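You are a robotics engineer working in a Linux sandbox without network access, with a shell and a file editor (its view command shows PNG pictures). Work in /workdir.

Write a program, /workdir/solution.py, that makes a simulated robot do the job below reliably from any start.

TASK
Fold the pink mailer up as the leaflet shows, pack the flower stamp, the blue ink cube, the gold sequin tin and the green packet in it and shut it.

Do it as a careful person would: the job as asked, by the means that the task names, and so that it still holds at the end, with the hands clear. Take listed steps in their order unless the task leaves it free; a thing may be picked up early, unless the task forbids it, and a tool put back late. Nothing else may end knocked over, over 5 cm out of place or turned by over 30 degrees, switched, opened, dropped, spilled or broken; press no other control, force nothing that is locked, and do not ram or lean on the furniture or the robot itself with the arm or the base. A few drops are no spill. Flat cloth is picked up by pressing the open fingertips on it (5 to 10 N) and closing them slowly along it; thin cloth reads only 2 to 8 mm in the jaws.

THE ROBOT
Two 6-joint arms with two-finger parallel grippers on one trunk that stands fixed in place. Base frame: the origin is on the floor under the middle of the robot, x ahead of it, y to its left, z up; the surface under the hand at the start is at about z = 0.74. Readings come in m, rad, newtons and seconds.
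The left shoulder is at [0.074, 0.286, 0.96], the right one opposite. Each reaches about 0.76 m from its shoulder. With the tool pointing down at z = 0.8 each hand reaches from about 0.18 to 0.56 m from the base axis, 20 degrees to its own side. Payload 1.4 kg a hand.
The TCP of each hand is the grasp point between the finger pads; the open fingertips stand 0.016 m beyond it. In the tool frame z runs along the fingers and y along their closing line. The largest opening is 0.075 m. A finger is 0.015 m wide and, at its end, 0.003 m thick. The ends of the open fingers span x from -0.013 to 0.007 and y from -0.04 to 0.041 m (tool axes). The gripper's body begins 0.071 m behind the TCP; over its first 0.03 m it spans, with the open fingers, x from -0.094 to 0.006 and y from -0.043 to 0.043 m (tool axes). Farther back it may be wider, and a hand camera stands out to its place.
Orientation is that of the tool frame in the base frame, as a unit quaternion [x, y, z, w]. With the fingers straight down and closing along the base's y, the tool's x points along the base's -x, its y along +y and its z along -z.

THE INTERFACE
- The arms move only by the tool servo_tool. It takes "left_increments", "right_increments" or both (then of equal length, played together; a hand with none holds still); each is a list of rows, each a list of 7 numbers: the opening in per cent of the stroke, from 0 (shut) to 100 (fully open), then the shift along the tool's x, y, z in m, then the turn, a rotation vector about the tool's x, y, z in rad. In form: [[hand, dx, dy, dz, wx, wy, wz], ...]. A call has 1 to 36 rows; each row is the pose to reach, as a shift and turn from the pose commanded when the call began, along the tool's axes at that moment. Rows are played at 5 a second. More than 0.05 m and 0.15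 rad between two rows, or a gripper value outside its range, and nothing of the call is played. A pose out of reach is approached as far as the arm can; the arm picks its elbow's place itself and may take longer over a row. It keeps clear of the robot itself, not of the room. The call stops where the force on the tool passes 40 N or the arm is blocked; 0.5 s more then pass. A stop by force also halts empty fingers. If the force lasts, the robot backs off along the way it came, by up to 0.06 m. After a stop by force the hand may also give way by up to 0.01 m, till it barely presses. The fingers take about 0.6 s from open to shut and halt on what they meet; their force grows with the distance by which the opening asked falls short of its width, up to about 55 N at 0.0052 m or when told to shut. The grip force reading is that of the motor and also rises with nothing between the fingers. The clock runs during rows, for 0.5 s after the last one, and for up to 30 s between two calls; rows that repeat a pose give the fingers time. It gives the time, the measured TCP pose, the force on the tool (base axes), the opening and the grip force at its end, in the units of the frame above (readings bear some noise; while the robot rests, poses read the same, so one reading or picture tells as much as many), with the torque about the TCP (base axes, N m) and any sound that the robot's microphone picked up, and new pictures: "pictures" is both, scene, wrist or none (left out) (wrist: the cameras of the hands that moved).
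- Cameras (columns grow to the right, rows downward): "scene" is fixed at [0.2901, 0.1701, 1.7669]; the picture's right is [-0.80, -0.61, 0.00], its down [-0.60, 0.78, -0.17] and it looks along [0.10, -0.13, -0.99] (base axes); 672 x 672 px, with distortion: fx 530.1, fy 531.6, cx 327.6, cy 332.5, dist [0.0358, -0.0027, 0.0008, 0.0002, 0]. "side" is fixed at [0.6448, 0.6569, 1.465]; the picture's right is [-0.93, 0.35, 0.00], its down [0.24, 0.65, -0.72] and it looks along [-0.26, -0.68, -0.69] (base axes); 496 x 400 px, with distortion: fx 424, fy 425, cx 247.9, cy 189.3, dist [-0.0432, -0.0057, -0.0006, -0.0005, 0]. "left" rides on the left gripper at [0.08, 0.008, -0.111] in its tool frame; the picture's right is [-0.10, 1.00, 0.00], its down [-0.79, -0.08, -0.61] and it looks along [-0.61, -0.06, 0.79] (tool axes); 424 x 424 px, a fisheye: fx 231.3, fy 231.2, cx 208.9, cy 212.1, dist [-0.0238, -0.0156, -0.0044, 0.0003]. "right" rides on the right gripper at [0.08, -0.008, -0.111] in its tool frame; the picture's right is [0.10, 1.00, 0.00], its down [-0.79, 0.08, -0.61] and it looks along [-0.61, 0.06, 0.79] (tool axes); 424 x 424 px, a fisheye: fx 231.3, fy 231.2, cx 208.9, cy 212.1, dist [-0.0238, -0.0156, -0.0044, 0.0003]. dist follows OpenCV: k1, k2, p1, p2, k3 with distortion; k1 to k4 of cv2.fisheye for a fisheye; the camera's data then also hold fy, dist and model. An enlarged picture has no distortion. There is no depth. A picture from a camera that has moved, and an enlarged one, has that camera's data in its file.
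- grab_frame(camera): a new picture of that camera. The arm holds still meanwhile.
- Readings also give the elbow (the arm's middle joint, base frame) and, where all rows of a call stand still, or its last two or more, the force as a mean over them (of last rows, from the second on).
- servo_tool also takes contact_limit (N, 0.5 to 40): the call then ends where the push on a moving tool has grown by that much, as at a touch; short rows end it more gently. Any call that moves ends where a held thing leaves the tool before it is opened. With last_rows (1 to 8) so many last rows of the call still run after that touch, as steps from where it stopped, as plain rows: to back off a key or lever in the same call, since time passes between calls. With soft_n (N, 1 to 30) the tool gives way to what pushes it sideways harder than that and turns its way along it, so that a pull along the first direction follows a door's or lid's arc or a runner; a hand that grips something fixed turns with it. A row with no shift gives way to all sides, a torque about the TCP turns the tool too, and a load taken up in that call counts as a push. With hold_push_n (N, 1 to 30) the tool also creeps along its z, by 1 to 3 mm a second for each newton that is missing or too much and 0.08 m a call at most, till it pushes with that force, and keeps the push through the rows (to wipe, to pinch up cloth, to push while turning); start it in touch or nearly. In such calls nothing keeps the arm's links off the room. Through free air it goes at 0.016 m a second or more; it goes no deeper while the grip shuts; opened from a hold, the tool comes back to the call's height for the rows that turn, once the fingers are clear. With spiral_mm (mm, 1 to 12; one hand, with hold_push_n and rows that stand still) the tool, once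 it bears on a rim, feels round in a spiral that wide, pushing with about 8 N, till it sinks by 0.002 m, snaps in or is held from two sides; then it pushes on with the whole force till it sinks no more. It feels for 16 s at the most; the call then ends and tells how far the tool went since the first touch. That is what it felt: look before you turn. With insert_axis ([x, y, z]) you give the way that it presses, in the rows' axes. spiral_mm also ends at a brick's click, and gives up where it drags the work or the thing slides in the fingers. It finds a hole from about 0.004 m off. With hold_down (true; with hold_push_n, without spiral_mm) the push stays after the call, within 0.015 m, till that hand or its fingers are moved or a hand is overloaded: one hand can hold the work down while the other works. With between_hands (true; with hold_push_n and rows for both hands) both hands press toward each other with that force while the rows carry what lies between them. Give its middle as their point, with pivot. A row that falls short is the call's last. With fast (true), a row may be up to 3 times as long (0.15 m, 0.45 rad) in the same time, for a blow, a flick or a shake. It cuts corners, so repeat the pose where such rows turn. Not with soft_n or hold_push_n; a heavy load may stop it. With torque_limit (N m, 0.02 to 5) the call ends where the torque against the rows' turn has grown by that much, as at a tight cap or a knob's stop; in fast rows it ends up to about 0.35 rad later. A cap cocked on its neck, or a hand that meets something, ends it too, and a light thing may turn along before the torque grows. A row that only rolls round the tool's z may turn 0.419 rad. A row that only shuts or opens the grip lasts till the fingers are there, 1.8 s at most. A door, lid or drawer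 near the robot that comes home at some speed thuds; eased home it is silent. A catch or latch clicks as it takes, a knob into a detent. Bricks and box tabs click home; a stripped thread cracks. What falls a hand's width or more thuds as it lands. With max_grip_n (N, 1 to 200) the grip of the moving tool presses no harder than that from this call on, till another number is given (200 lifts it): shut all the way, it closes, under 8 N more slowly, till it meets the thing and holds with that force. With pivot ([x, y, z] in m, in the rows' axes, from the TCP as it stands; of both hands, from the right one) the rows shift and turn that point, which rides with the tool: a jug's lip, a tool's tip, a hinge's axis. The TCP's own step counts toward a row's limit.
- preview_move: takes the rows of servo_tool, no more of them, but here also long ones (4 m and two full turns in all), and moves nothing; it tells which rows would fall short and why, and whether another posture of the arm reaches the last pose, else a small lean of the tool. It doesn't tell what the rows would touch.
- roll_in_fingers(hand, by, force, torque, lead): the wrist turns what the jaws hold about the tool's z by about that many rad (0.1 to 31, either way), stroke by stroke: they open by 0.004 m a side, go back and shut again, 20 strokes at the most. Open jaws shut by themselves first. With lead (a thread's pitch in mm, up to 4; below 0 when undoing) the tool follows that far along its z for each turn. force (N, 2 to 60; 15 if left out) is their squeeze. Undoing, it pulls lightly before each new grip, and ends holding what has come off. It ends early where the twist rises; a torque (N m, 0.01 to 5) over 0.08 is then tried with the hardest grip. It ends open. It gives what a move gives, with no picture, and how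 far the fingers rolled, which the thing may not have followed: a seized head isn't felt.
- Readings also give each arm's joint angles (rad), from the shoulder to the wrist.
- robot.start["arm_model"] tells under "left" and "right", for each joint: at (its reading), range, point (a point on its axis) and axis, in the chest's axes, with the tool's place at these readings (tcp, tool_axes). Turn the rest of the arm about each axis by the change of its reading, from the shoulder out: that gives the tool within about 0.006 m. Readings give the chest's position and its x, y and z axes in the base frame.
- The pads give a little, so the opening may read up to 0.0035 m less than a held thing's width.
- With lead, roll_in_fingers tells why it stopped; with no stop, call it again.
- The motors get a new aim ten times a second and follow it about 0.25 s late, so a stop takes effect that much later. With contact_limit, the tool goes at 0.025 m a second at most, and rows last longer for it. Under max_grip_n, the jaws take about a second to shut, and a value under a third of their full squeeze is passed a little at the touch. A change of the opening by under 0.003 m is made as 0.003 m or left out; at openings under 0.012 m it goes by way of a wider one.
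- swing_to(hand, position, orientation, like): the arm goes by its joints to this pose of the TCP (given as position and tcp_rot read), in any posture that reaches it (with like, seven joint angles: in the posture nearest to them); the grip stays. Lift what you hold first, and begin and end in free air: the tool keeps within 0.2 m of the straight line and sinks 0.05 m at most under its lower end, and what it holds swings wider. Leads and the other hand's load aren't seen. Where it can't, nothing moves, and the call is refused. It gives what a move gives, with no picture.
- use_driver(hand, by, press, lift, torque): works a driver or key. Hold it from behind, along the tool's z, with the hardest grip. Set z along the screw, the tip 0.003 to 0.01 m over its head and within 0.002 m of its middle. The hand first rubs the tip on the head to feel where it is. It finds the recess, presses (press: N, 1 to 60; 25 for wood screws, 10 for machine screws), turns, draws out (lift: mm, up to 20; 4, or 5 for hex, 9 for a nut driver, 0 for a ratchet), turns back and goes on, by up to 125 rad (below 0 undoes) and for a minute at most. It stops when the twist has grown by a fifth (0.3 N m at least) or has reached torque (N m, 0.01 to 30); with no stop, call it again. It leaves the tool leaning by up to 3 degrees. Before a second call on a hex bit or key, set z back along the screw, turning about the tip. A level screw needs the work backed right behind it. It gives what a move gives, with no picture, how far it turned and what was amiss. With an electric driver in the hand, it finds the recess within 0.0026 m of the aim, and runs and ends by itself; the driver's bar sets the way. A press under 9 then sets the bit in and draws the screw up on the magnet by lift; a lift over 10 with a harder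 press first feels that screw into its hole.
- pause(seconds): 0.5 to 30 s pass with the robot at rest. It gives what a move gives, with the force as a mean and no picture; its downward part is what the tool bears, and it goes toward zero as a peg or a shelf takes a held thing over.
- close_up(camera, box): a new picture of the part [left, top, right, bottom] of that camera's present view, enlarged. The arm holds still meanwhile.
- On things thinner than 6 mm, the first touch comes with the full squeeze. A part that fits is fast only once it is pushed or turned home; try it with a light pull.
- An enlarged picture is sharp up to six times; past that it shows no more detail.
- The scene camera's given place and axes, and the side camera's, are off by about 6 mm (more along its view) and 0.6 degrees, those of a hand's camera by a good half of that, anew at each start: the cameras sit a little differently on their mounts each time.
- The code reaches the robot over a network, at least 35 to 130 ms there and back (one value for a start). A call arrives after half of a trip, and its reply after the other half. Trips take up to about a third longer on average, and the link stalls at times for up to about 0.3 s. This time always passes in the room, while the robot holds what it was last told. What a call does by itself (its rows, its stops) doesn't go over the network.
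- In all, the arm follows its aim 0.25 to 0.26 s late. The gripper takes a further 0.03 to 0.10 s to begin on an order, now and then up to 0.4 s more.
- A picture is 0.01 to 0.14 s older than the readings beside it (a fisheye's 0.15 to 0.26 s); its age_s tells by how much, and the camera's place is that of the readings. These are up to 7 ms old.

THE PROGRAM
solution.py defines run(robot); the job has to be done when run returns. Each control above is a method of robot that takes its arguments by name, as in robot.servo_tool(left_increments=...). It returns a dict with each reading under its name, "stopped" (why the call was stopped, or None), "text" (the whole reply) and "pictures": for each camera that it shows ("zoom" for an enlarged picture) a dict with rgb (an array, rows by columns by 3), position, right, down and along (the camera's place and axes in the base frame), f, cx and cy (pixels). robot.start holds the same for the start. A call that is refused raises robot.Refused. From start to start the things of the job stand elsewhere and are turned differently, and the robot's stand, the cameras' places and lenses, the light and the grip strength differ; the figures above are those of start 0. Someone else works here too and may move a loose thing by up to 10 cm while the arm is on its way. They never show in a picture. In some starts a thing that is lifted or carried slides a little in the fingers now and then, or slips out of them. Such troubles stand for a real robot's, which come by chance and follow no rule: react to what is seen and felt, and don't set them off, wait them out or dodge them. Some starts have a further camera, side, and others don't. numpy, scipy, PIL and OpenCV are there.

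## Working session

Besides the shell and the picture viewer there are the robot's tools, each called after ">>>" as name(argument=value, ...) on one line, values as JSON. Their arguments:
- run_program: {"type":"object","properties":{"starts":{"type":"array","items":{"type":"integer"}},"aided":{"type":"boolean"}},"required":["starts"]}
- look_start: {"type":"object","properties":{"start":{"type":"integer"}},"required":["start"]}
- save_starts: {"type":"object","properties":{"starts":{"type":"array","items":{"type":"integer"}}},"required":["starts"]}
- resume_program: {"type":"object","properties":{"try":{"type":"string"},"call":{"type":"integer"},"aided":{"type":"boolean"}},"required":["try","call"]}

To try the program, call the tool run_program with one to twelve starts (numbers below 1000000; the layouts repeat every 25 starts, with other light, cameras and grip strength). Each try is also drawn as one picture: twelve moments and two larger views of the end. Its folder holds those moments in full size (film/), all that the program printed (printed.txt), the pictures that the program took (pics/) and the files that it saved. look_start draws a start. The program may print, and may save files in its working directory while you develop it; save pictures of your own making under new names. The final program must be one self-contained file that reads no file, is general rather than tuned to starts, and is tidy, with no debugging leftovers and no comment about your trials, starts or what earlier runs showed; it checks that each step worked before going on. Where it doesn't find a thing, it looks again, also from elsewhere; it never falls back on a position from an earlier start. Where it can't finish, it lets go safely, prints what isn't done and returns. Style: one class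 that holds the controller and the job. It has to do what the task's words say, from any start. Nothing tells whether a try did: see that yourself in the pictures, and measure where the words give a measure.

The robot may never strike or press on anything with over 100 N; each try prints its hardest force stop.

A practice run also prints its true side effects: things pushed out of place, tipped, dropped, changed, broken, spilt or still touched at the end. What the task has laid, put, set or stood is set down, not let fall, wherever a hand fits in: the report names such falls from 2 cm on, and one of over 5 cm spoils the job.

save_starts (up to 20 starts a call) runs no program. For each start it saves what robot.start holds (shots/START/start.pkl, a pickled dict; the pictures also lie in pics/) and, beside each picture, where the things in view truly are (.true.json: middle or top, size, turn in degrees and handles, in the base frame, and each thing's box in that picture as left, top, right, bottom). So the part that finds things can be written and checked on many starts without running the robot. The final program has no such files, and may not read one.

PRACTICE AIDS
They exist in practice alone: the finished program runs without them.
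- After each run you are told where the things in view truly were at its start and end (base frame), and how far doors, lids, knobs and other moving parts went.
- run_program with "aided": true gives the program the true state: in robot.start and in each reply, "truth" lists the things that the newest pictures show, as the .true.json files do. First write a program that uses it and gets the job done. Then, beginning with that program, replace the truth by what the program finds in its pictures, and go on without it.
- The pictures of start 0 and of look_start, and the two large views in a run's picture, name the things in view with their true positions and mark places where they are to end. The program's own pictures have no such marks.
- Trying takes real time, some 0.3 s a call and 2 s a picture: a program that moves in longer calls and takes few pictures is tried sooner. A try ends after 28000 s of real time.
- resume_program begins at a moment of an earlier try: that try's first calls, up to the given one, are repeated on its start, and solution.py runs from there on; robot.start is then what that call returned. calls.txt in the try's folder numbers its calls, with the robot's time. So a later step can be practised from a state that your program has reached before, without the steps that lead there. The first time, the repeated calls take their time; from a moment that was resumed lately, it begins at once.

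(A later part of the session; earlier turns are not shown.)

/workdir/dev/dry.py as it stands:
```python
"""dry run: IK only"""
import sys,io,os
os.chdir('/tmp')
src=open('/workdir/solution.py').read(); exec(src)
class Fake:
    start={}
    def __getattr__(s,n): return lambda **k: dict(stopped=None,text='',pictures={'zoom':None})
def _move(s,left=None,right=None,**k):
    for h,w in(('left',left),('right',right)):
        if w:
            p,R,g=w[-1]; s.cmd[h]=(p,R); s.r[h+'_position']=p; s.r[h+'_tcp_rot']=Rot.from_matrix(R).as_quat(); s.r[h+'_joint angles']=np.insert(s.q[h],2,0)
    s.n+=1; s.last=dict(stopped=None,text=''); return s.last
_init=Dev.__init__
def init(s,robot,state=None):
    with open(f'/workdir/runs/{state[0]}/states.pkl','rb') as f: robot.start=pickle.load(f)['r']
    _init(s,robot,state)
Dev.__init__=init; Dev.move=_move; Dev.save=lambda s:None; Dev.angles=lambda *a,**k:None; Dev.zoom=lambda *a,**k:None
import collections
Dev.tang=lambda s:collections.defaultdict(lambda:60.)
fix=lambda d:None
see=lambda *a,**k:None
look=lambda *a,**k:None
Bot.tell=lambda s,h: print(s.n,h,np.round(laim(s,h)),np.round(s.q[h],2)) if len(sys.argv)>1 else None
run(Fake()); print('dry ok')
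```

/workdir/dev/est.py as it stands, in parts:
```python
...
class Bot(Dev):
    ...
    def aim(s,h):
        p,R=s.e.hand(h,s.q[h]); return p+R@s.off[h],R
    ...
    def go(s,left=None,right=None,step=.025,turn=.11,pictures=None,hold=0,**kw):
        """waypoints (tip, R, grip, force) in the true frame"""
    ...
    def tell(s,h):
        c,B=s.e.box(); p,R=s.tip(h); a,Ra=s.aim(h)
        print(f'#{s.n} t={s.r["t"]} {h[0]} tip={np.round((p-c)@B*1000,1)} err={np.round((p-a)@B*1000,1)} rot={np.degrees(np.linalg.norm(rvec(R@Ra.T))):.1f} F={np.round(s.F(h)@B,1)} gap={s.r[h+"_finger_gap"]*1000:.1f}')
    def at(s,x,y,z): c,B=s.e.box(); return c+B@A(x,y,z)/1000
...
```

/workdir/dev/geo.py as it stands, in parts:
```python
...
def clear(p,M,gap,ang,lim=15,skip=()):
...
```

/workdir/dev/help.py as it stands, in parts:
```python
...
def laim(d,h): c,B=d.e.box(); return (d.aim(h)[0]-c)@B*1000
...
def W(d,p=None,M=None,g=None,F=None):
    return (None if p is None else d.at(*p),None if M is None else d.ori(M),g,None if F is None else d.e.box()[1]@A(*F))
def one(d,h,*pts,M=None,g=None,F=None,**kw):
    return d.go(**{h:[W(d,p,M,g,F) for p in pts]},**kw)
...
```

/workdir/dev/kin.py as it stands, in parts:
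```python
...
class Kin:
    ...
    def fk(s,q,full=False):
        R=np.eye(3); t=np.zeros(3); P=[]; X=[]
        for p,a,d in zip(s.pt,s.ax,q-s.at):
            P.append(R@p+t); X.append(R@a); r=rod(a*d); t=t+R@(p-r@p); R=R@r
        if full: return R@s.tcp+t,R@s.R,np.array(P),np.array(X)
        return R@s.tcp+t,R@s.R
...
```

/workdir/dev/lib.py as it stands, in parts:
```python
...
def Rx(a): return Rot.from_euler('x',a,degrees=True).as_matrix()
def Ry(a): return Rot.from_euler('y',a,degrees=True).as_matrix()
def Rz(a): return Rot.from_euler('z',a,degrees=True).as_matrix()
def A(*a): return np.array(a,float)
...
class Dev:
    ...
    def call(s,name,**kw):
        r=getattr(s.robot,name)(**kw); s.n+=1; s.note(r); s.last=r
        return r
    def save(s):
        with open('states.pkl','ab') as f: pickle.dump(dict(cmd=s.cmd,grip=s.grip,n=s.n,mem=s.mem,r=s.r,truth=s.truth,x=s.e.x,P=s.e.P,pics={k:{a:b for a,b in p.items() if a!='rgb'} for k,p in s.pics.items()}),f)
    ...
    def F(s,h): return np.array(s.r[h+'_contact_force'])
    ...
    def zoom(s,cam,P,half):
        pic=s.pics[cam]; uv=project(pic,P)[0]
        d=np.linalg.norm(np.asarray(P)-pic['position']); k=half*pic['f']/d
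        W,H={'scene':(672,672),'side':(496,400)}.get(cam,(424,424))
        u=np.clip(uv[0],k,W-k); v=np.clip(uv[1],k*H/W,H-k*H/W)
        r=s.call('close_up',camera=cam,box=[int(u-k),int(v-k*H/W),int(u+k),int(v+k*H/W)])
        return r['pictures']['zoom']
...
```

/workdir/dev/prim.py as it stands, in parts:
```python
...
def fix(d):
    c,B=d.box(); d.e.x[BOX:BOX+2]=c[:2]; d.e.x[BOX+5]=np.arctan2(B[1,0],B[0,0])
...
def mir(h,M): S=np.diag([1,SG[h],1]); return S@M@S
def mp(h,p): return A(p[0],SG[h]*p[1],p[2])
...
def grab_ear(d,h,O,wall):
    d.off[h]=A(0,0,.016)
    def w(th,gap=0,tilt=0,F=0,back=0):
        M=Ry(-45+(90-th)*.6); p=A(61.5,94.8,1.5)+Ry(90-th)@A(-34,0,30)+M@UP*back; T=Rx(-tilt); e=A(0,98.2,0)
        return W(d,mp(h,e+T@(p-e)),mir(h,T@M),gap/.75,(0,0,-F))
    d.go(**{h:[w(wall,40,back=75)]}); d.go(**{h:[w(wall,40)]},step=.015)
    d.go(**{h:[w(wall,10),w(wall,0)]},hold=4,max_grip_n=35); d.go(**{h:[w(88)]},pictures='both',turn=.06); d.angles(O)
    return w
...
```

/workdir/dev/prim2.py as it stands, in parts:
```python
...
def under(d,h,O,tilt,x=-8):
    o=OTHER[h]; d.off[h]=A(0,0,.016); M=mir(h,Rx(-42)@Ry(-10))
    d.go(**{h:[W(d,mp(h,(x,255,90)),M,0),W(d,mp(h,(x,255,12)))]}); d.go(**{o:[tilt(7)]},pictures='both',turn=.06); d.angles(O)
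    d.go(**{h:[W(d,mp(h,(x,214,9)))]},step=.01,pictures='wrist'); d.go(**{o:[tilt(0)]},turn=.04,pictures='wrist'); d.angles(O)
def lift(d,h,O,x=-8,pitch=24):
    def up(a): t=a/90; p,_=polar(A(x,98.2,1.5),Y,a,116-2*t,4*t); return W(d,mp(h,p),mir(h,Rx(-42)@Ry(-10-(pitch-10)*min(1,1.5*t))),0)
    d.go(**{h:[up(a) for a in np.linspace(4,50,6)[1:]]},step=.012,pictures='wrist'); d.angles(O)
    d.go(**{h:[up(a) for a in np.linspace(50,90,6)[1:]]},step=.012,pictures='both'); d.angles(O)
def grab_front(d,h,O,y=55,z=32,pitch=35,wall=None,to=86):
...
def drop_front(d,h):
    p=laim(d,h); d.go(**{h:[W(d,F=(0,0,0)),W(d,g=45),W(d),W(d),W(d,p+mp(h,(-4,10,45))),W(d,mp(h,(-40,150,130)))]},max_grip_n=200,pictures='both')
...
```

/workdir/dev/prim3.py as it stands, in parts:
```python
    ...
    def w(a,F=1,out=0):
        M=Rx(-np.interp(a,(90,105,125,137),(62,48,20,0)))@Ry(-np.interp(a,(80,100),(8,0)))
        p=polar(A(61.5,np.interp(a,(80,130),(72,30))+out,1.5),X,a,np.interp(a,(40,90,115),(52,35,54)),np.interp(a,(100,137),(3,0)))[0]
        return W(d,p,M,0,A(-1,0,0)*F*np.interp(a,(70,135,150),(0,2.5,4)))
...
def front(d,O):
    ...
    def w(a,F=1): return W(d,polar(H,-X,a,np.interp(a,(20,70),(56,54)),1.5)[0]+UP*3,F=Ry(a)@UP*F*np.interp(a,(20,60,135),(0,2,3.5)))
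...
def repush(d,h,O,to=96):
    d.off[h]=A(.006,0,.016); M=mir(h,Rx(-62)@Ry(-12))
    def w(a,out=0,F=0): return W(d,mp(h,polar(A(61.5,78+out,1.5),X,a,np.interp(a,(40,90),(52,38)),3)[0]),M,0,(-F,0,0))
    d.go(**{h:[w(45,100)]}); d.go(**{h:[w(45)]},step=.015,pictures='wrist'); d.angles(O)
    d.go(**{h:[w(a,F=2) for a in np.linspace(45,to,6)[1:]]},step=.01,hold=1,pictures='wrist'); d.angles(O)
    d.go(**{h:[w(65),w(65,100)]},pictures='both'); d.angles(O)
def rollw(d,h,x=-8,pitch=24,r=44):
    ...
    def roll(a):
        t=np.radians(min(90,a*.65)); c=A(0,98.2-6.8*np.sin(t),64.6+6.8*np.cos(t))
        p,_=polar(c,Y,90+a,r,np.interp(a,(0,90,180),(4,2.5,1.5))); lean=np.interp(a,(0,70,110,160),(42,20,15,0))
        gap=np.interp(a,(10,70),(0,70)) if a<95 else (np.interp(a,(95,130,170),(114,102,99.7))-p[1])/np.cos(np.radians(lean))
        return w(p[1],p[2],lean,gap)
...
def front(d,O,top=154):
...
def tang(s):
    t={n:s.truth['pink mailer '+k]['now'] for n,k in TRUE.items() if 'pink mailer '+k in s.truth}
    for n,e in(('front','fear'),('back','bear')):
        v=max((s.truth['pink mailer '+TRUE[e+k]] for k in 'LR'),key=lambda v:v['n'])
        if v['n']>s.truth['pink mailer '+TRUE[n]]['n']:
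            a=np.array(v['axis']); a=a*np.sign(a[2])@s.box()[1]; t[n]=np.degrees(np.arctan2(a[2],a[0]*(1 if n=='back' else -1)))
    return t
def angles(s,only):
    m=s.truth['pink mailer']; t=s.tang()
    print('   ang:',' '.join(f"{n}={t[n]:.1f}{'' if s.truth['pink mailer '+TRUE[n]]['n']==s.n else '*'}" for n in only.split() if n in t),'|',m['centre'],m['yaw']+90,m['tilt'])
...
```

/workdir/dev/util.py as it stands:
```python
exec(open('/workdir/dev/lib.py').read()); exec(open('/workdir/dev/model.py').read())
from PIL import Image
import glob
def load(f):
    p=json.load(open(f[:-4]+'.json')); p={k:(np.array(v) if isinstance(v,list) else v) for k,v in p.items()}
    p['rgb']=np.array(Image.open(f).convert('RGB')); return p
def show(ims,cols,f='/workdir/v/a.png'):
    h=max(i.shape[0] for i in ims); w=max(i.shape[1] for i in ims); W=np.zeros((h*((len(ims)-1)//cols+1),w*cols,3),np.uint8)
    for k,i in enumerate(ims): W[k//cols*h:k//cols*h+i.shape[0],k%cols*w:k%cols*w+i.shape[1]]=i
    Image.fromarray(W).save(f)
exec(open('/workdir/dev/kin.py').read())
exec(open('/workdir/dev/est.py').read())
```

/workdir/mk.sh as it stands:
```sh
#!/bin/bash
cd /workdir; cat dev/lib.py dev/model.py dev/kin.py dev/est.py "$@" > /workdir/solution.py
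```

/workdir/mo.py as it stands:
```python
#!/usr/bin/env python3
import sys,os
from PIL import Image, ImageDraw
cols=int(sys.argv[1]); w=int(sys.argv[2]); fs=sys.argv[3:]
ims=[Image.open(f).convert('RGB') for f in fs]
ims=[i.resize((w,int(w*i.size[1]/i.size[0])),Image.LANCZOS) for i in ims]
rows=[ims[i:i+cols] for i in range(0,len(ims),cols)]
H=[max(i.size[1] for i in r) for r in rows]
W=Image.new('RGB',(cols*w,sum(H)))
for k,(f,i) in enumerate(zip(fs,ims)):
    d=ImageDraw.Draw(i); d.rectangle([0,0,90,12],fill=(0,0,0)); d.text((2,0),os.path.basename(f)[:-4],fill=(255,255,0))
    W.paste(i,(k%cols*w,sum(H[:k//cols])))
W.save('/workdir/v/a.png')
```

```bash
cd /workdir; cat > dev/prim4.py <<'E'
def sync(d,h):
    p,R=d.e.kin[h].fk(d.q[h]); d.save()
    r=d.call('swing_to',hand=h,position=list(map(float,p)),orientation=list(map(float,Rot.from_matrix(R).as_quat())))
    d.cmd[h]=(p,R); d.force[h]=np.zeros(3); d.tell(h)
E
cat > dev/e49.py <<'E'
def run(robot):
    d=Bot(robot,('068_start12',107)); O='front back fearL bearL fearR bearR'
    sync(d,'right'); fix(d); d.tell('left')
    g=grab_ear(d,'right',O,d.tang()['back']); d.go(right=[g(90,F=5)],pictures='wrist'); d.angles(O)
    p=laim(d,'left'); one(d,'left',p+A(3,0,0),hold=1)
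    drop_front(d,'left'); d.angles(O); sync(d,'left'); fix(d); d.tell('right')
    O='front back fearL bearL outerL topL innerL'; h='left'
    under(d,h,O,lambda a,F=0:g(90,0,a,F)); d.go(right=[g(90,F=6)],pictures='wrist'); lift(d,h,O); w,roll=rollw(d,h)
    for lo,hi in((0,45),(45,85),(85,105),(105,130),(130,150),(150,165)):
        d.go(**{h:[roll(a) for a in np.linspace(lo,hi,4)[1:]]},step=.008,pictures='wrist'); d.angles(O)
    for g_ in(16,12,9):
        d.go(**{h:[w(94.8-g_/2,24,0,g_)]},hold=3,pictures='both'); d.angles(O); print(d.r[h+'_grasp_force'])
    d.go(**{h:[w(94.8-15,24,0,30),w(94.8-15,24,0,30),w(94.8-15,100,0,30)]},pictures='both'); d.angles(O)
    d.save()
E
cat > mk4.sh <<'E'
#!/bin/bash
cd /workdir; ./mk.sh dev/help.py dev/prim.py dev/prim2.py dev/prim3.py dev/prim4.py "$@"
E
chmod +x mk4.sh; ./mk4.sh dev/e49.py; python3 dev/dry.py
```

```text
0.1
0.1
0.1
dry ok
```

>>> resume_program(try="068_start12", call=107, aided=true)

```text
start 12: the program ran to its end; ended at 308 s after 26 calls; force stops 1, the hardest at 44 N; side effects: swap box right back ear is still touched; picture: runs/069_start12/film.png
truly, at the start (base frame, m): pink mailer middle [0.445, 0.045, 0.741], turned -89.0 degrees; flower stamp middle [0.395, -0.292, 0.757], turned -95.0 degrees; pink mailer inside top [0.449, 0.045, 0.743], turned -89.0 degrees; blue ink cube middle [0.467, -0.305, 0.757], turned -109.0 degrees; gold sequin tin middle [0.54, -0.319, 0.757], turned -101.0 degrees; green packet middle [0.611, -0.332, 0.757], turned -97.0 degrees; pink mailer front wall middle [0.353, 0.043, 0.741], turned to 0.0 degrees (shut 90.0, open 0.0); pink mailer right front ear middle [0.357, -0.08, 0.741], turned to -0.0 degrees (shut 90.0, open 0.0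); pink mailer left front ear middle [0.351, 0.165, 0.741], turned to -0.0 degrees (shut 90.0, open 0.0); pink mailer right outer wall middle [0.449, -0.085, 0.741], turned to 0.0 degrees (shut 90.0, open 0.0); pink mailer left outer wall middle [0.442, 0.175, 0.741], turned to 0.0 degrees (shut 90.0, open 0.0); swap goods board middle [0.503, -0.312, 0.744], turned -101.0 degrees; pink mailer right inner wall middle [0.45, -0.154, 0.741], turned to 0.0 degrees (shut 90.0, open 0.0); pink mailer right wall top middle [0.449, -0.12, 0.741], turned to 0.0 degrees (shut 90.0, open 0.0); pink mailer left wall top middle [0.441, 0.21, 0.741], turned to 0.0 degrees (shut 90.0, open 0.0); pink mailer left inner wall middle [0.441, 0.244, 0.741], turned to 0.0 degrees (shut 90.0, open 0.0)
truly, at the end (base frame, m): pink mailer middle [0.435, 0.138, 0.742], turned -97.0 degrees; flower stamp middle [0.395, -0.292, 0.757], turned -95.0 degrees; pink mailer inside top [0.439, 0.137, 0.743], turned -97.0 degrees; blue ink cube middle [0.467, -0.305, 0.757], turned -109.0 degrees; gold sequin tin middle [0.54, -0.319, 0.757], turned -101.0 degrees; green packet middle [0.611, -0.332, 0.757], turned -97.0 degrees; pink mailer right back ear middle [0.466, 0.033, 0.778], turned to 78.3 degrees (shut 90.0, open 0.0); pink mailer right outer wall middle [0.419, 0.009, 0.742], turned to 0.6 degrees (shut 90.0, open 0.0); pink mailer right front ear middle [0.381, 0.05, 0.778], turned to 93.1 degrees (shut 90.0, open 0.0); pink mailer right wall top middle [0.415, -0.026, 0.742], turned to -0.3 degrees (shut 90.0, open 0.0); pink mailer left front ear middle [0.404, 0.244, 0.778], turned to 75.2 degrees (shut 90.0, open 0.0); pink mailer right lid wing middle [0.514, 0.017, 0.861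], turned to 0.5 degrees (shut 90.0, open 0.0); pink mailer right inner wall middle [0.411, -0.06, 0.743], turned to 0.2 degrees (shut 90.0, open 0.0); pink mailer front wall middle [0.366, 0.146, 0.772], turned to 75.1 degrees (shut 90.0, open 0.0); pink mailer back wall middle [0.504, 0.129, 0.772], turned to 74.9 degrees (shut 90.0, open 0.0); pink mailer left back ear middle [0.489, 0.229, 0.778], turned to 86.0 degrees (shut 90.0, open 0.0)
truly, parts that move: pink mailer front wall turns from 90 (shut) to 0 (open) degrees: 0 at the start, 0 to 156.1 on the way, 75.1 at the end; pink mailer right front ear turns from 90 (shut) to 0 (open) degrees: -0 at the start, -62.4 to 159.3 on the way, 93.1 at the end; pink mailer left front ear turns from 90 (shut) to 0 (open) degrees: -0 at the start, -62.4 to 158 on the way, 75.2 at the end; pink mailer right outer wall turns from 90 (shut) to 0 (open) degrees: 0 at the start, 0 to 3.3 on the way, 0.6 at the end; pink mailer left outer wall turns from 90 (shut) to 0 (open) degrees: 0 at the start, 0 to 0.8 on the way, 0.7 at the end; pink mailer right inner wall turns from 90 (shut) to 0 (open) degrees: 0 at the start, 0 to 0.4 on the way, 0.2 at the end; pink mailer right wall top turns from 90 (shut) to 0 (open) degrees: 0 at the start, -0.3 to 0.3 on the way, -0.3 at the end; pink mailer left wall top turns from 90 (shut) to 0 (open) degrees: 0 at the start, -0.1 to 0 on the way, -0 at the end
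 0.  -0.7  0.5] rot=0.3 F=[ 1.3  1.3 -0.1] gap=0.0
   ang: front=85.4* back=74.7 fearL=92.2 bearL=86.0* outerL=0.8 topL=-0.0 innerL=-0.1* | [0.435, 0.138, 0.742] -7.0 0
#123 t=293.9 l tip=[ -8.6 102.2 115.1] err=[-0.6 -0.  -0.4] rot=0.2 F=[ 1.2  0.7 -1.3] gap=0.0
   ang: front=85.5 back=74.7 fearL=92.2 bearL=86.0 outerL=0.8* topL=-0.0* innerL=-0.1* | [0.435, 0.138, 0.742] -7.0 0
#124 t=295.7 l tip=[-8.4 83.4 93.7] err=[-0.4 -0.7 -0.7] rot=0.2 F=[-1.3 -0.3 -0.1] gap=40.9
   ang: front=85.5 back=74.7 fearL=92.2 bearL=86.0 outerL=0.8* topL=-0.0* innerL=-0.1* | [0.435, 0.138, 0.742] -7.0 0
#125 t=297.5 l tip=[-6.9 80.6 66.4] err=[ 1.2 -1.7  2.4] rot=0.8 F=[ 0.3 -0.7  2. ] gap=69.7
   ang: front=85.7 back=74.8 fearL=78.3 bearL=86.0 outerL=0.8* topL=-0.0* innerL=-0.1* | [0.435, 0.138, 0.741] -7.0 0
#126 t=298.6 l tip=[-5.8 77.2 51. ] err=[ 2.2 -2.5  1.6] rot=0.9 F=[ 0.2 -0.   2.6] gap=64.4
   ang: front=80.4 back=74.8* fearL=75.2 bearL=86.0 outerL=0.8 topL=-0.0* innerL=-0.1* | [0.435, 0.138, 0.741] -7.0 0
#127 t=299.8 l tip=[-6.2 78.7 35.2] err=[ 1.8 -0.5  0.3] rot=0.4 F=[-2.2  1.1  0.4] gap=46.5
   ang: front=77.1 back=74.8* fearL=75.2 bearL=86.0 outerL=0.8 topL=-0.0* innerL=-0.1* | [0.435, 0.138, 0.741] -7.0 0
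#128 t=301.0 l tip=[-6.4 83.7 27.1] err=[ 1.6 -0.6  0.6] rot=0.6 F=[ 0.1  0.8 -0. ] gap=33.6
   ang: front=75.7 back=74.9* fearL=75.2 bearL=86.0 outerL=0.7 topL=-0.0* innerL=-0.1* | [0.435, 0.138, 0.742] -7.0 0
#129 t=302.2 l tip=[-6.7 88.  22.5] err=[ 1.3 -1.2 -0. ] rot=0.3 F=[-0.2 -0.4  0.9] gap=21.6
   ang: front=75.2 back=74.9* fearL=75.2 bearL=86.0 outerL=0.7 topL=-0.0* innerL=-0.1* | [0.435, 0.138, 0.742] -7.0 0
#130 t=303.6 l tip=[-7.2 94.1 24.3] err=[ 0.9 -0.7  0.3] rot=0.3 F=[ 0.8 -1.4 -0.7] gap=15.4
   ang: front=74.8 back=74.9* fearL=75.2 bearL=86.0 outerL=0.7 topL=-0.0* innerL=-0.1* | [0.435, 0.138, 0.741] -7.0 0
0.1
#131 t=305.0 l tip=[-7.2 94.8 24. ] err=[0.9 0.  0. ] rot=0.2 F=[ 0.5 -0.9 -0.3] gap=12.6
   ang: front=74.8 back=74.9* fearL=75.2 bearL=86.0 outerL=0.7 topL=-0.0* innerL=-0.1* | [0.435, 0.138, 0.741] -7.0 0
0.1
#132 t=306.4 l tip=[-7.8 95.1 24.5] err=[0.3 0.3 0.5] rot=0.2 F=[-0.4 -0.5 -0.7] gap=9.0
   ang: front=74.8 back=74.9* fearL=75.2 bearL=86.0 outerL=0.7 topL=-0.0* innerL=-0.1* | [0.435, 0.138, 0.742] -7.0 0
0.0
#133 t=308.4 l tip=[ -9.2  95.7 101.6] err=[-1.2  0.9  1.6] rot=0.2 F=[ 0.   0.3 -0.3] gap=30.0
   ang: front=75.1 back=74.9 fearL=75.2 bearL=86.0 outerL=0.7* topL=-0.0* innerL=-0.1* | [0.435, 0.138, 0.742] -7.0 0
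```

```bash
cd /workdir; head -30 runs/069_start12/printed.txt | cut -c1-170; ls runs/069_start12/pics | head -30
```

```text
#108 t=262.7 r tip=[ -30.7 -139.8  107.9] err=[-0.9 -0.2 -1.4] rot=0.4 F=[ 0.1 -0.3  0.1] gap=0.0
#108 t=262.7 l tip=[-63.7  57.9  29.1] err=[ 2.2  2.4 -2.9] rot=1.3 F=[1.2 1.  4.2] gap=2.5
#109 t=266.3 r tip=[ 31.8 -94.5 118.5] err=[0.3 0.3 1.2] rot=0.5 F=[-0.9 -0.7  0.3] gap=40.0
#110 t=268.1 r tip=[ 55.3 -94.2  46.1] err=[-1.2  0.6 -0.5] rot=0.3 F=[-3.3 -2.1  0.7] gap=40.0
#111 t=270.9 r tip=[ 56.6 -93.9  45.5] err=[-0.   0.9 -1.1] rot=0.4 F=[ 2.1  1.2 -0.4] gap=2.2
#112 t=273.1 r tip=[ 36.  -92.7  37.4] err=[7.5 2.1 4.7] rot=1.8 F=[0.1 0.6 5.5] gap=2.2
   ang: front=84.8 back=73.6 fearL=92.2 bearL=86.0 fearR=93.3 bearR=89.9 | [0.414, 0.12, 0.742] 7.0 0
#113 t=274.1 r tip=[ 32.1 -92.9  34.9] err=[4.6 1.9 3.4] rot=1.9 F=[1.5 0.7 6.9] gap=2.2
   ang: front=84.9 back=75.2 fearL=92.2 bearL=86.0 fearR=93.2 bearR=89.7 | [0.414, 0.12, 0.741] 7.0 0
#114 t=275.1 l tip=[-63.1  58.7  28.9] err=[-0.2  3.2 -3.1] rot=1.1 F=[-0.8  1.3  5.6] gap=2.5
#115 t=278.1 l tip=[-37.  152.4 130.7] err=[3.  2.4 0.7] rot=1.6 F=[-0.6  0.6 -0.1] gap=33.3
   ang: front=85.5 back=75.2 fearL=92.2 bearL=86.0* fearR=93.2 bearR=89.6 | [0.414, 0.12, 0.742] 6.0 0
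#116 t=278.9 l tip=[-39.2 150.6 130. ] err=[0.8 0.6 0. ] rot=0.3 F=[-0.5  0.5  0.6] gap=33.3
#116 t=278.9 r tip=[ 33.6 -92.7  34.9] err=[4.5 1.7 3.4] rot=1.9 F=[2.2 1.2 6.2] gap=2.2
#117 t=283.3 l tip=[ -7.4 255.2   9.6] err=[ 0.6  0.2 -2.4] rot=0.3 F=[-1.2 -1.2  0.7] gap=0.0
#118 t=284.4 r tip=[ 33.3 -98.4  37. ] err=[5.8 0.3 5.3] rot=1.5 F=[-0.1  0.7  0.2] gap=2.2
   ang: front=85.5 back=73.9 fearL=92.2* bearL=86.0* outerL=0.6* topL=-0.1 innerL=-0.1 | [0.431, 0.131, 0.746] -5.0 3
#119 t=286.2 l tip=[ -7.9 215.3   8. ] err=[ 0.1  1.3 -1. ] rot=0.2 F=[ 0.5 -0.5 -0.6] gap=0.0
#120 t=287.6 r tip=[ 34.4 -89.9  39.1] err=[6.9 4.9 7.6] rot=3.0 F=[ 1.4 -0.9  1.3] gap=2.2
   ang: front=85.3* back=74.8* fearL=92.2 bearL=86.0* outerL=0.8 topL=-0.0 innerL=-0.1 | [0.436, 0.137, 0.743] -7.0 1
#121 t=288.6 r tip=[ 32.1 -90.4  34.1] err=[4.6 4.4 2.6] rot=3.1 F=[-1.9 -0.8  9.4] gap=2.5
#122 t=291.2 l tip=[ -8.  173.   88.6] err=[ 0.  -0.7  0.5] rot=0.3 F=[ 1.3  1.3 -0.1] gap=0.0
   ang: front=85.4* back=74.7 fearL=92.2 bearL=86.0* outerL=0.8 topL=-0.0 innerL=-0.1* | [0.435, 0.138, 0.742] -7.0 0
#123 t=293.9 l tip=[ -8.6 102.2 115.1] err=[-0.6 -0.  -0.4] rot=0.2 F=[ 1.2  0.7 -1.3] gap=0.0
   ang: front=85.5 back=74.7 fearL=92.2 bearL=86.0 outerL=0.8* topL=-0.0* innerL=-0.1* | [0.435, 0.138, 0.742] -7.0 0
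#124 t=295.7 l tip=[-8.4 83.4 93.7] err=[-0.4 -0.7 -0.7] rot=0.2 F=[-1.3 -0.3 -0.1] gap=40.9
   ang: front=85.5 back=74.7 fearL=92.2 bearL=86.0 outerL=0.8* topL=-0.0* innerL=-0.1* | [0.435, 0.138, 0.742] -7.0 0
#125 t=297.5 l tip=[-6.9 80.6 66.4] err=[ 1.2 -1.7  2.4] rot=0.8 F=[ 0.3 -0.7  2. ] gap=69.7
   ang: front=85.7 back=74.8 fearL=78.3 bearL=86.0 outerL=0.8* topL=-0.0* innerL=-0.1* | [0.435, 0.138, 0.741] -7.0 0
#126 t=298.6 l tip=[-5.8 77.2 51. ] err=[ 2.2 -2.5  1.6] rot=0.9 F=[ 0.2 -0.   2.6] gap=64.4
142_right.json
142_right.png
142_scene.json
142_scene.png
147_right.json
147_right.png
147_scene.json
147_scene.png
148_right.json
148_right.png
150_left.json
150_left.png
150_scene.json
150_scene.png
153_right.json
153_right.png
153_scene.json
153_scene.png
154_left.json
154_left.png
155_right.json
155_right.png
156_right.json
156_right.png
157_left.json
157_left.png
158_left.json
158_left.png
158_scene.json
158_scene.png
```

```bash
cd /workdir; python3 mo.py 3 520 runs/069_start12/pics/147_scene.png runs/069_start12/pics/147_right.png runs/069_start12/pics/148_right.png runs/069_start12/pics/153_scene.png runs/069_start12/pics/153_right.png runs/069_start12/film/$(ls runs/069_start12/film | sed -n 6p); ls runs/069_start12/film; python3 - <<'E'
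exec(open('/workdir/dev/geo.py').read())
for th,b in((90,75),(88,88),(80,80)):
    M=Ry(-45+(90-th)*.6); p=A(61.5,94.8,1.5)+Ry(90-th)@A(-34,0,30)
    print(th,b,clear(p+A(4,0,3),M,3,dict(front=85,back=b,fearL=90,bearL=90,fearR=90,bearR=90),20))
E
```

```text
00_128s.png
01_142s.png
02_158s.png
03_178s.png
04_200s.png
05_231s.png
06_259s.png
07_273s.png
08_284s.png
09_304s.png
10_306s.png
11_308s.png
90 75 front:20(cam) fearL:9(fin-) bearL:-0(tip-)
88 88 lid:3(fin-) fearL:12(fin-) bearL:-0(tip-) wingL:3(fin+)
80 80 lid:9(fin-) bearL:-0(tip-) wingL:9(fin+)
```

View /workdir/v/a.png

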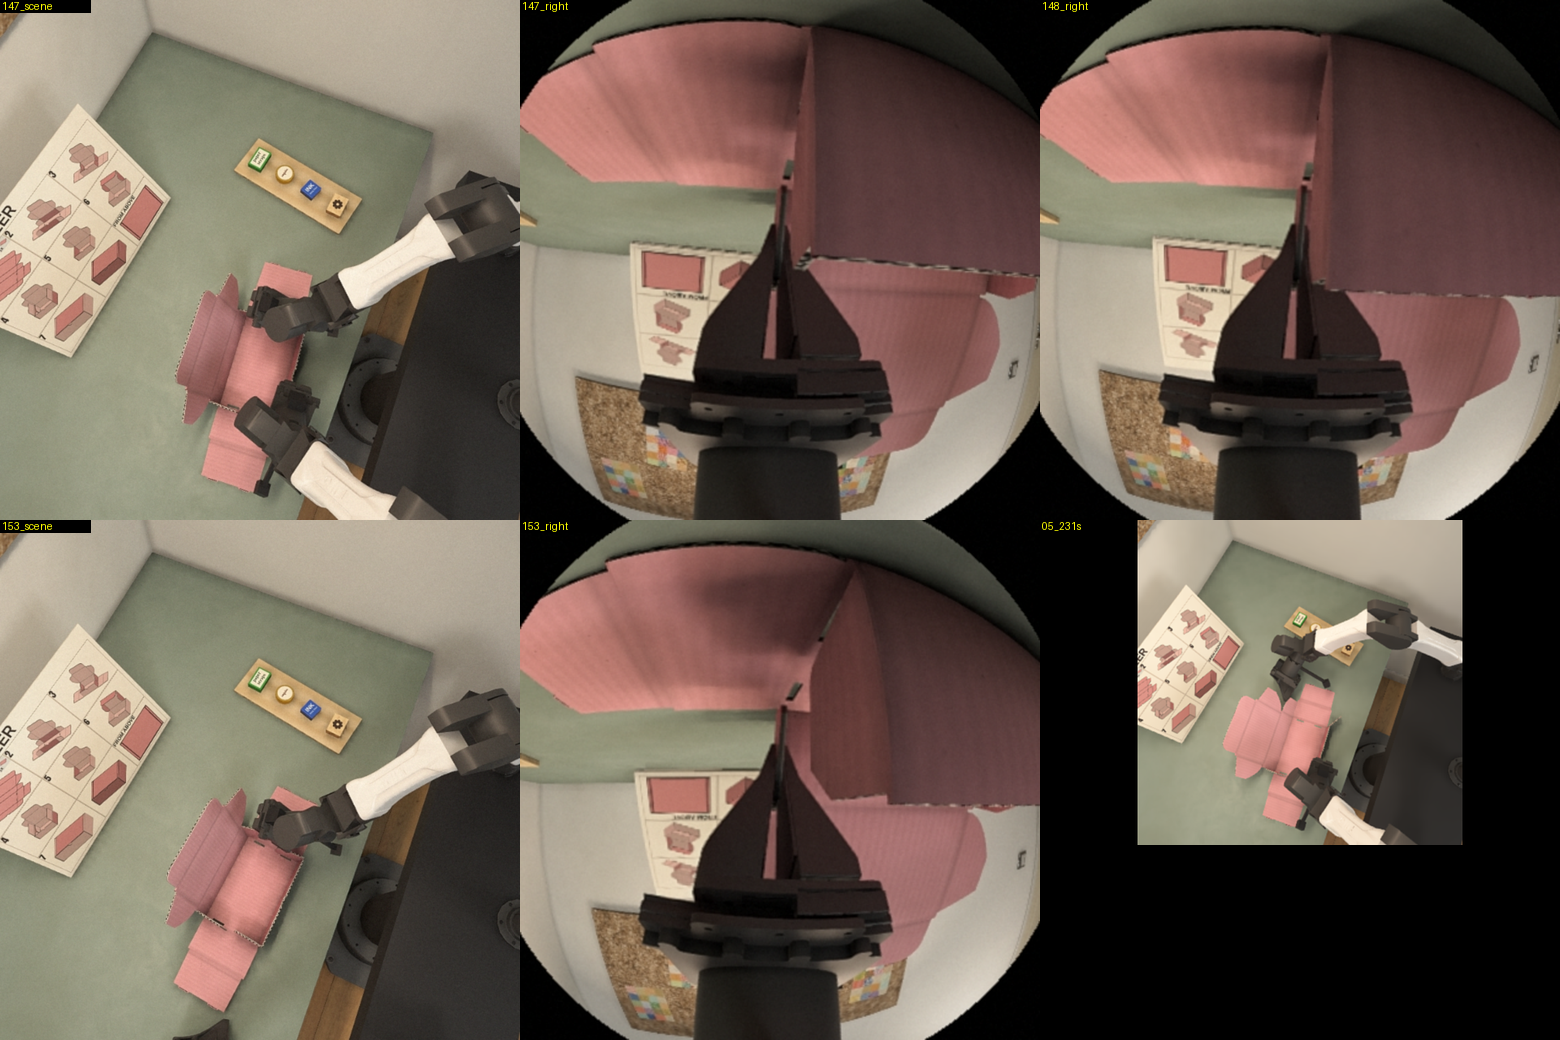

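```bash
cd /workdir; cat > dev/e50.py <<'E'
def run(robot):
    d=Bot(robot,('052_start12',60)); O='front back lid wingL bearL bearR'; P0=12; M=Rx(-50)@Ry(-P0); G=A(196,87.4,1.5)+Rx(38)@A(0,28,0)
    def lid(b,L,wing=2,F=0):
        T=Ry(-L)@Rx(wing-38); H=A(61.5,0,3)+Ry(-b)@A(63.2,0,0)
        return W(d,H+Ry(-L)@(A(0,87.4,0)+Rx(wing-38)@(G-A(124.7,87.4,1.5))),T@M@Ry(P0+52),None,(0,0,-F))
    d.go(left=[lid(134,120,2,1),lid(136,100,2,2)],step=.012,pictures='both',hold=1,max_grip_n=45); d.angles(O)
    for b in range(141,176,4):
        d.go(left=[lid(b,100,2,4)],hold=1,pictures='wrist'); d.angles(O)
        if d.tang()['back']>154 or d.F('left')[2]>30: break
    d.call('pause',seconds=7); d.zoom('scene',d.at(30,0,30),.15); d.angles(O)
    d.go(left=[lid(140,100),lid(120,110,-10),lid(100,112,-20),lid(90,112,-28)],step=.02,pictures='wrist',hold=1); d.angles(O)
    d.go(left=[lid(85,95,-12),lid(82,82,0)],step=.02,pictures='wrist'); d.angles(O)
    d.go(left=[W(d,g=50)],hold=2,max_grip_n=200)
    p,R=d.aim('left'); d.go(left=[(p-R[:,2]*.05,)],pictures='both'); d.angles(O)
    d.save()
E
./mk4.sh dev/e50.py; python3 dev/dry.py v
```

```text
61 left [  3. 115. 117.] [ 0.02  0.13  2.19  0.51  0.99 -1.32]
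62 left [ -1. 115. 113.] [ 0.02  0.12  2.21  0.49  0.99 -1.32]
63 left [ -4. 115. 109.] [ 0.02  0.12  2.23  0.47  0.99 -1.32]
64 left [ -6. 115. 106.] [ 0.02  0.12  2.25  0.45  0.99 -1.32]
65 left [ -8. 115. 102.] [ 0.03  0.12  2.27  0.43  0.99 -1.32]
66 left [-10. 115.  98.] [ 0.03  0.13  2.28  0.41  0.99 -1.32]
67 left [-12. 115.  94.] [ 0.03  0.13  2.3   0.39  0.99 -1.32]
68 left [-13. 115.  89.] [ 0.03  0.14  2.31  0.37  0.99 -1.32]
69 left [-14. 115.  85.] [ 0.03  0.15  2.32  0.35  0.99 -1.32]
70 left [-15. 115.  81.] [ 0.03  0.16  2.33  0.33  0.99 -1.32]
72 left [ 47. 112. 137.] [ 0.04  0.29  1.88  0.83  1.05 -1.94]
73 left [ 80. 115. 136.] [-0.01  0.67  1.3   1.21  0.95 -1.4 ]
74 left [ 80. 115. 136.] [-0.01  0.67  1.3   1.21  0.95 -1.4 ]
75 left [ 85. 146. 175.] [-0.08  0.69  1.12  1.43  0.96 -1.49]
dry ok
```

>>> resume_program(try="052_start12", call=60, aided=true)

```text
start 12: the program ran to its end; ended at 157 s after 15 calls; force stops 0; side effects: swap box right inner is still touched; picture: runs/070_start12/film.png
truly, at the start (base frame, m): pink mailer middle [0.445, 0.045, 0.741], turned -89.0 degrees; flower stamp middle [0.395, -0.292, 0.757], turned -95.0 degrees; pink mailer inside top [0.449, 0.045, 0.743], turned -89.0 degrees; blue ink cube middle [0.467, -0.305, 0.757], turned -109.0 degrees; gold sequin tin middle [0.54, -0.319, 0.757], turned -101.0 degrees; green packet middle [0.611, -0.332, 0.757], turned -97.0 degrees; pink mailer front wall middle [0.353, 0.043, 0.741], turned to 0.0 degrees (shut 90.0, open 0.0); pink mailer right front ear middle [0.357, -0.08, 0.741], turned to -0.0 degrees (shut 90.0, open 0.0); pink mailer left front ear middle [0.351, 0.165, 0.741], turned to -0.0 degrees (shut 90.0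, open 0.0); pink mailer right outer wall middle [0.449, -0.085, 0.741], turned to 0.0 degrees (shut 90.0, open 0.0); pink mailer left outer wall middle [0.442, 0.175, 0.741], turned to 0.0 degrees (shut 90.0, open 0.0); swap goods board middle [0.503, -0.312, 0.744], turned -101.0 degrees; pink mailer right inner wall middle [0.45, -0.154, 0.741], turned to 0.0 degrees (shut 90.0, open 0.0); pink mailer right wall top middle [0.449, -0.12, 0.741], turned to 0.0 degrees (shut 90.0, open 0.0); pink mailer left wall top middle [0.441, 0.21, 0.741], turned to 0.0 degrees (shut 90.0, open 0.0); pink mailer left inner wall middle [0.441, 0.244, 0.741], turned to 0.0 degrees (shut 90.0, open 0.0)
truly, at the end (base frame, m): pink mailer middle [0.408, 0.117, 0.742], turned -85.0 degrees; flower stamp middle [0.395, -0.292, 0.757], turned -95.0 degrees; pink mailer inside top [0.412, 0.117, 0.743], turned -85.0 degrees; blue ink cube middle [0.467, -0.305, 0.757], turned -109.0 degrees; gold sequin tin middle [0.54, -0.319, 0.757], turned -101.0 degrees; green packet middle [0.611, -0.332, 0.757], turned -97.0 degrees; pink mailer right inner wall middle [0.426, -0.081, 0.741], turned to 0.3 degrees (shut 90.0, open 0.0); pink mailer right wall top middle [0.423, -0.047, 0.741], turned to -0.3 degrees (shut 90.0, open 0.0); pink mailer left lid wing middle [0.481, 0.235, 0.862], turned to 2.9 degrees (shut 90.0, open 0.0); pink mailer right outer wall middle [0.42, -0.012, 0.741], turned to -0.0 degrees (shut 90.0, open 0.0); pink mailer right back ear middle [0.495, 0.006, 0.771], turned to -32.0 degrees (shut 90.0, open 0.0); pink mailer right front ear middle [0.332, -0.013, 0.758], turned to 0.9 degrees (shut 90.0, open 0.0); pink mailer tuck flap middle [0.522, 0.128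, 0.943], turned to 0.1 degrees (shut 90.0, open 0.0); pink mailer left back ear middle [0.473, 0.242, 0.771], turned to -32.0 degrees (shut 90.0, open 0.0); pink mailer lid middle [0.491, 0.125, 0.861], turned to -19.4 degrees (shut 90.0, open 0.0); pink mailer right lid wing middle [0.502, 0.015, 0.862], turned to 0.6 degrees (shut 90.0, open 0.0)
truly, parts that move: pink mailer front wall turns from 90 (shut) to 0 (open) degrees: 0 at the start, 0 to 0 on the way, 0 at the end; pink mailer right front ear turns from 90 (shut) to 0 (open) degrees: -0 at the start, -0 to 0.9 on the way, 0.9 at the end; pink mailer left front ear turns from 90 (shut) to 0 (open) degrees: -0 at the start, -0 to -0 on the way, -0 at the end; pink mailer right outer wall turns from 90 (shut) to 0 (open) degrees: 0 at the start, -4.8 to 3.3 on the way, -0 at the end; pink mailer left outer wall turns from 90 (shut) to 0 (open) degrees: 0 at the start, 0 to 0 on the way, 0 at the end; pink mailer right inner wall turns from 90 (shut) to 0 (open) degrees: 0 at the start, 0 to 3 on the way, 0.3 at the end; pink mailer right wall top turns from 90 (shut) to 0 (open) degrees: 0 at the start, -0.3 to 2.4 on the way, -0.3 at the end; pink mailer left wall top turns from 90 (shut) to 0 (open) degrees: 0 at the start, 0 to 0 on the way, 0 at the end
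2.2
   ang: front=32.6* back=110.0* lid=-5.3 wingL=5.9 bearL=-0.4 bearR=-1.4 | [0.407, 0.117, 0.743] 5.0 1
#62 t=135.8 l tip=[ 13.  129.2 111.6] err=[14.  13.8 -1.2] rot=4.7 F=[-0.3  9.5 10.8] gap=2.2
   ang: front=32.6* back=114.4* lid=-9.0 wingL=5.8 bearL=-0.4 bearR=-1.4 | [0.407, 0.117, 0.741] 5.0 0
#63 t=136.8 l tip=[ 10.2 128.8 109.7] err=[13.8 13.4  0.4] rot=4.9 F=[-4.  12.5 18.4] gap=2.2
   ang: front=32.6* back=116.9* lid=-12.0 wingL=5.7 bearL=-0.4 bearR=-1.4 | [0.407, 0.117, 0.741] 5.0 0
#64 t=137.8 l tip=[ -0.4 129.2 101.3] err=[ 5.7 13.8 -4.3] rot=3.8 F=[-2.  10.4 10.7] gap=2.2
   ang: front=32.6* back=133.5* lid=-12.0* wingL=5.4 bearL=-0.4 bearR=-1.4 | [0.407, 0.117, 0.741] 5.0 0
#65 t=138.8 l tip=[ -3.4 129.   97.9] err=[ 4.8 13.6 -3.9] rot=3.7 F=[-2.5 12.5 15.1] gap=2.2
   ang: front=32.6* back=138.0* lid=-12.0* wingL=5.4 bearL=-3.0 bearR=-3.2 | [0.407, 0.117, 0.741] 5.0 0
#66 t=139.7 l tip=[ -5.7 129.2  94.9] err=[ 4.4 13.8 -2.9] rot=3.6 F=[-3.4 12.7 21. ] gap=2.2
   ang: front=32.6* back=140.8* lid=-12.0* wingL=5.4 bearL=-7.3 bearR=-7.4 | [0.407, 0.117, 0.741] 5.0 0
#67 t=140.7 l tip=[ -8.2 129.1  91. ] err=[ 3.5 13.7 -2.7] rot=3.8 F=[-6.7 12.5 22. ] gap=2.2
   ang: front=32.6* back=143.2* lid=-12.0* wingL=5.5 bearL=-12.8 bearR=-12.8 | [0.407, 0.117, 0.741] 5.0 0
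#68 t=141.7 l tip=[-10.2 129.5  87.3] err=[ 2.7 14.1 -2.1] rot=3.6 F=[-7.4 12.8 26.1] gap=2.2
   ang: front=32.6* back=145.3* lid=-12.0* wingL=5.5 bearL=-18.8 bearR=-18.8 | [0.407, 0.117, 0.741] 5.0 0
#69 t=142.7 l tip=[-12.  129.2  84.8] err=[ 1.9 13.8 -0.3] rot=3.7 F=[-7.6 14.1 30.2] gap=2.2
   ang: front=32.6* back=147.9* lid=-12.0* wingL=5.6 bearL=-25.0 bearR=-25.0 | [0.408, 0.117, 0.741] 5.0 0
   ang: front=32.6* back=158.4* lid=-12.0* wingL=5.6 bearL=-65.3 bearR=-65.3 | [0.408, 0.117, 0.741] 5.0 0
#72 t=152.9 l tip=[ 37.7 124.6 128.6] err=[-9.3 12.5 -8.6] rot=4.3 F=[-1.5  2.3 -1. ] gap=2.2
   ang: front=32.6* back=114.4* lid=-7.1 wingL=-24.7 bearL=-32.1 bearR=-32.0 | [0.408, 0.117, 0.749] 5.0 1
#73 t=154.9 l tip=[ 71.9 129.6 127.5] err=[-8.3 14.2 -8.7] rot=4.2 F=[-3.3  1.5 -1.4] gap=2.2
   ang: front=32.6* back=88.9* lid=-8.4 wingL=2.7 bearL=-32.0 bearR=-32.0 | [0.408, 0.117, 0.747] 5.0 0
#74 t=156.3 l tip=[ 79.  118.2 132.2] err=[-1.2  2.8 -4. ] rot=0.9 F=[0.5 1.2 0.7] gap=37.0
#75 t=157.2 l tip=[ 82.8 146.7 169.4] err=[-1.9  0.5 -5.9] rot=0.3 F=[-1.9 -0.1 -1. ] gap=37.0
   ang: front=32.6* back=88.9* lid=-19.4 wingL=2.9 bearL=-32.0 bearR=-32.0 | [0.408, 0.117, 0.742] 5.0 0
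```

```bash
cd /workdir; cat > /tmp/g1.py <<'E'
exec(open('/workdir/dev/geo.py').read())
def pose(end,a,wall,out=0,up=0,r=44,u=30):
    th=wall-np.interp(a,(90,150),(0,12))*(end>0); E=A(end*np.cos(np.radians(th)),0,np.sin(np.radians(th))); V=A(-end*E[2],0,end*E[0])
    c,s=np.cos(np.radians(a)),np.sin(np.radians(a)); n=Y*s-V*c
    p=A(end*61.5,94.8+out,1.5)+E*u+r*(Y*c+V*s)+n*(6 if end>0 else 4); p[2]=max(p[2],24)+up
    M=Rx(-np.interp(a,(60,100,135),(50,25,8)))@Ry(-np.interp(a,(0,60,100,135),(15,45,45,39))) if end>0 else Rz(-90)@Ry(-33)
    return p,M
for lid in(-19,0):
  ang=dict(front=87,back=87,lid=lid,fearL=-34,bearL=-33)
  for a,out,up in((-58,70,75),(-58,45,10),(-58,20,5),(-58,0,0),(-50,0,0),(-40,0,0),(-20,0,0),(0,0,0),(30,0,0),(60,0,0),(90,0,0),(120,0,0),(148,0,0)):
    p,M=pose(1,a,87,out,up); print(lid,a,out,np.round(p),clear(p,M,0,dict(ang,bearL=max(a,-33),back=87-np.interp(a,(90,150),(0,12))),20))
for a,out,up in((-58,30,75),(-58,10,10),(-58,0,0),(-50,0,0),(-40,0,0),(-20,0,0),(0,0,0),(30,0,0),(60,0,0),(90,0,0),(120,0,0),(148,0,0)):
    p,M=pose(-1,a,87,out,up); print(a,out,np.round(p),clear(p,M,0,dict(ang,bearL=88,fearL=max(a,-34)),20))
E
python3 /tmp/g1.py
```

```text
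-19 -58 70 [104. 183. 104.] 
-19 -58 45 [104. 158.  39.] bearL:11(tip-)
-19 -58 20 [104. 133.  34.] bearL:-1(tip-)
-19 -58 0 [104. 113.  29.] bearL:-1(tip+) wingL:18(body)
-19 -50 0 [101. 118.  29.] bearL:-1(tip-)
-19 -40 0 [ 96. 125.  30.] bearL:-1(tip-)
-19 -20 0 [ 84. 134.  30.] bearL:-1(tip-)
-19 0 0 [ 69. 139.  31.] bearL:-1(tip+)
-19 30 0 [ 46. 136.  32.] bearL:-1(tip+)
-19 60 0 [ 28. 122.  33.] fearL:8(cam) bearL:-1(tip-)
-19 90 0 [ 19. 101.  34.] fearL:10(cam) bearL:-0(tip-)
-19 120 0 [26. 78. 38.] bearL:1(tip-)
-19 148 0 [42. 61. 38.] bearL:1(tip-)
0 -58 70 [104. 183. 104.] 
0 -58 45 [104. 158.  39.] bearL:11(tip-)
0 -58 20 [104. 133.  34.] bearL:-1(tip-)
0 -58 0 [104. 113.  29.] bearL:-1(tip+)
0 -50 0 [101. 118.  29.] bearL:-1(tip-)
0 -40 0 [ 96. 125.  30.] bearL:-1(tip-)
0 -20 0 [ 84. 134.  30.] bearL:-1(tip-)
0 0 0 [ 69. 139.  31.] bearL:-1(tip+)
0 30 0 [ 46. 136.  32.] bearL:-1(tip+)
0 60 0 [ 28. 122.  33.] fearL:8(cam) bearL:-1(tip-)
0 90 0 [ 19. 101.  34.] fearL:10(cam) bearL:-0(tip-)
0 120 0 [26. 78. 38.] bearL:1(tip-)
0 148 0 [42. 61. 38.] lid:15(fin+) bearL:1(tip-) wingL:15(fin+)
-58 30 [-102.  145.  104.] 
-58 10 [-102.  125.   39.] fearL:2(tip+)
-58 0 [-102.  115.   29.] fearL:2(fin+)
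-50 0 [-99. 120.  30.] fearL:-1(tip+)
-40 0 [-94. 126.  30.] fearL:-1(tip+)
-20 0 [-82. 135.  30.] fearL:-1(tip+)
0 0 [-67. 139.  31.] fearL:-1(tip+)
30 0 [-45. 135.  32.] fearL:-1(tip+)
60 0 [-27. 120.  33.] fearL:-1(tip-)
90 0 [-19.  99.  34.] fearL:-1(tip-) bearL:19(tip+)
120 0 [-23.  76.  34.] fearL:-1(tip+)
148 0 [-36.  60.  33.] front:12(fin-) fearL:-1(tip-)
```

```bash
cd /workdir; cat >> dev/prim4.py <<'E'
def ear(d,h,end,O,wait=5,r=44,u=30,wall=None):
    d.off[h]=A(0,0,.016); wall=wall or d.tang()['back' if end>0 else 'front']
    def w(a,out=0,up=0,F=0,dx=0):
        th=wall-np.interp(a,(90,150),(0,12))*(end>0); E=A(end*np.cos(np.radians(th)),0,np.sin(np.radians(th))); V=A(-end*E[2],0,end*E[0])
        c,s=np.cos(np.radians(a)),np.sin(np.radians(a)); n=Y*s-V*c
        p=A(end*(61.5+dx),94.8+out,1.5)+E*u+r*(Y*c+V*s)+n*(6 if end>0 else 4); p[2]=max(p[2],24)+up
        M=Rx(-np.interp(a,(60,100,135),(50,25,8)))@Ry(-np.interp(a,(0,60,100,135),(15,45,45,39))) if end>0 else Rz(-90)@Ry(-33)
        return W(d,mp(h,p),mir(h,M),0,mp(h,-n*F))
    a0=-45; top=148 if end>0 else 146
    d.go(**{h:[w(a0,70 if end>0 else 30,75,dx=18),w(a0,40 if end>0 else 10,10,dx=18),w(a0,dx=14)]})
    d.go(**{h:[w(a,F=1) for a in np.linspace(a0,90,10)]},step=.015,pictures='wrist'); d.angles(O)
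    d.go(**{h:[w(a,F=1.3) for a in np.linspace(90,top,6)[1:]]},step=.015,pictures='wrist',hold=1); d.angles(O)
    d.call('pause',seconds=wait)
    d.go(**{h:[w(a) for a in np.linspace(top,70,6)[1:]]+[w(70,15,10),w(70,25,75)]},pictures='both'); d.angles(O)
E
cat > dev/e51.py <<'E'
def run(robot):
    d=Bot(robot,('070_start12',75)); O='front back lid fearL fearR'
    fix(d); front(d,O); O='front back lid fearL bearL fearR bearR'
    see(d,('left','right','scene')); h='left'
    grab_front(d,'right',O,to=88); fix(d)
    ear(d,h,-1,O,wall=88); ear(d,h,1,O); fix(d)
    tilt=grab_front(d,'left',O,wall=88,to=90); drop_front(d,'right'); d.angles(O); fix(d)
    h='right'
    ear(d,h,-1,O,wall=88); ear(d,h,1,O); fix(d)
    repush(d,h,O); fix(d)
    O='front back fearR bearR bearL outerR topR innerR'
    under(d,h,O,tilt); d.go(left=[tilt(0,5)]); lift(d,h,O); w,roll=rollw(d,h)
    for lo,hi in((0,45),(45,85),(85,105),(105,130),(130,150),(150,165)):
        d.go(**{h:[roll(a) for a in np.linspace(lo,hi,4)[1:]]},step=.008,pictures='wrist'); d.angles(O)
    for g_ in(16,12,9):
        d.go(**{h:[w(94.8-g_/2,24,0,g_)]},hold=3,pictures='both'); d.angles(O); print(d.r[h+'_grasp_force'])
    d.go(**{h:[w(94.8-15,24,0,30),w(94.8-15,24,0,30),w(94.8-15,100,0,30)]},pictures='both'); d.angles(O)
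    d.save()
E
./mk4.sh dev/e51.py; python3 dev/dry.py
```

```text
   posture right 0
0.0
0.0
0.0
dry ok
```

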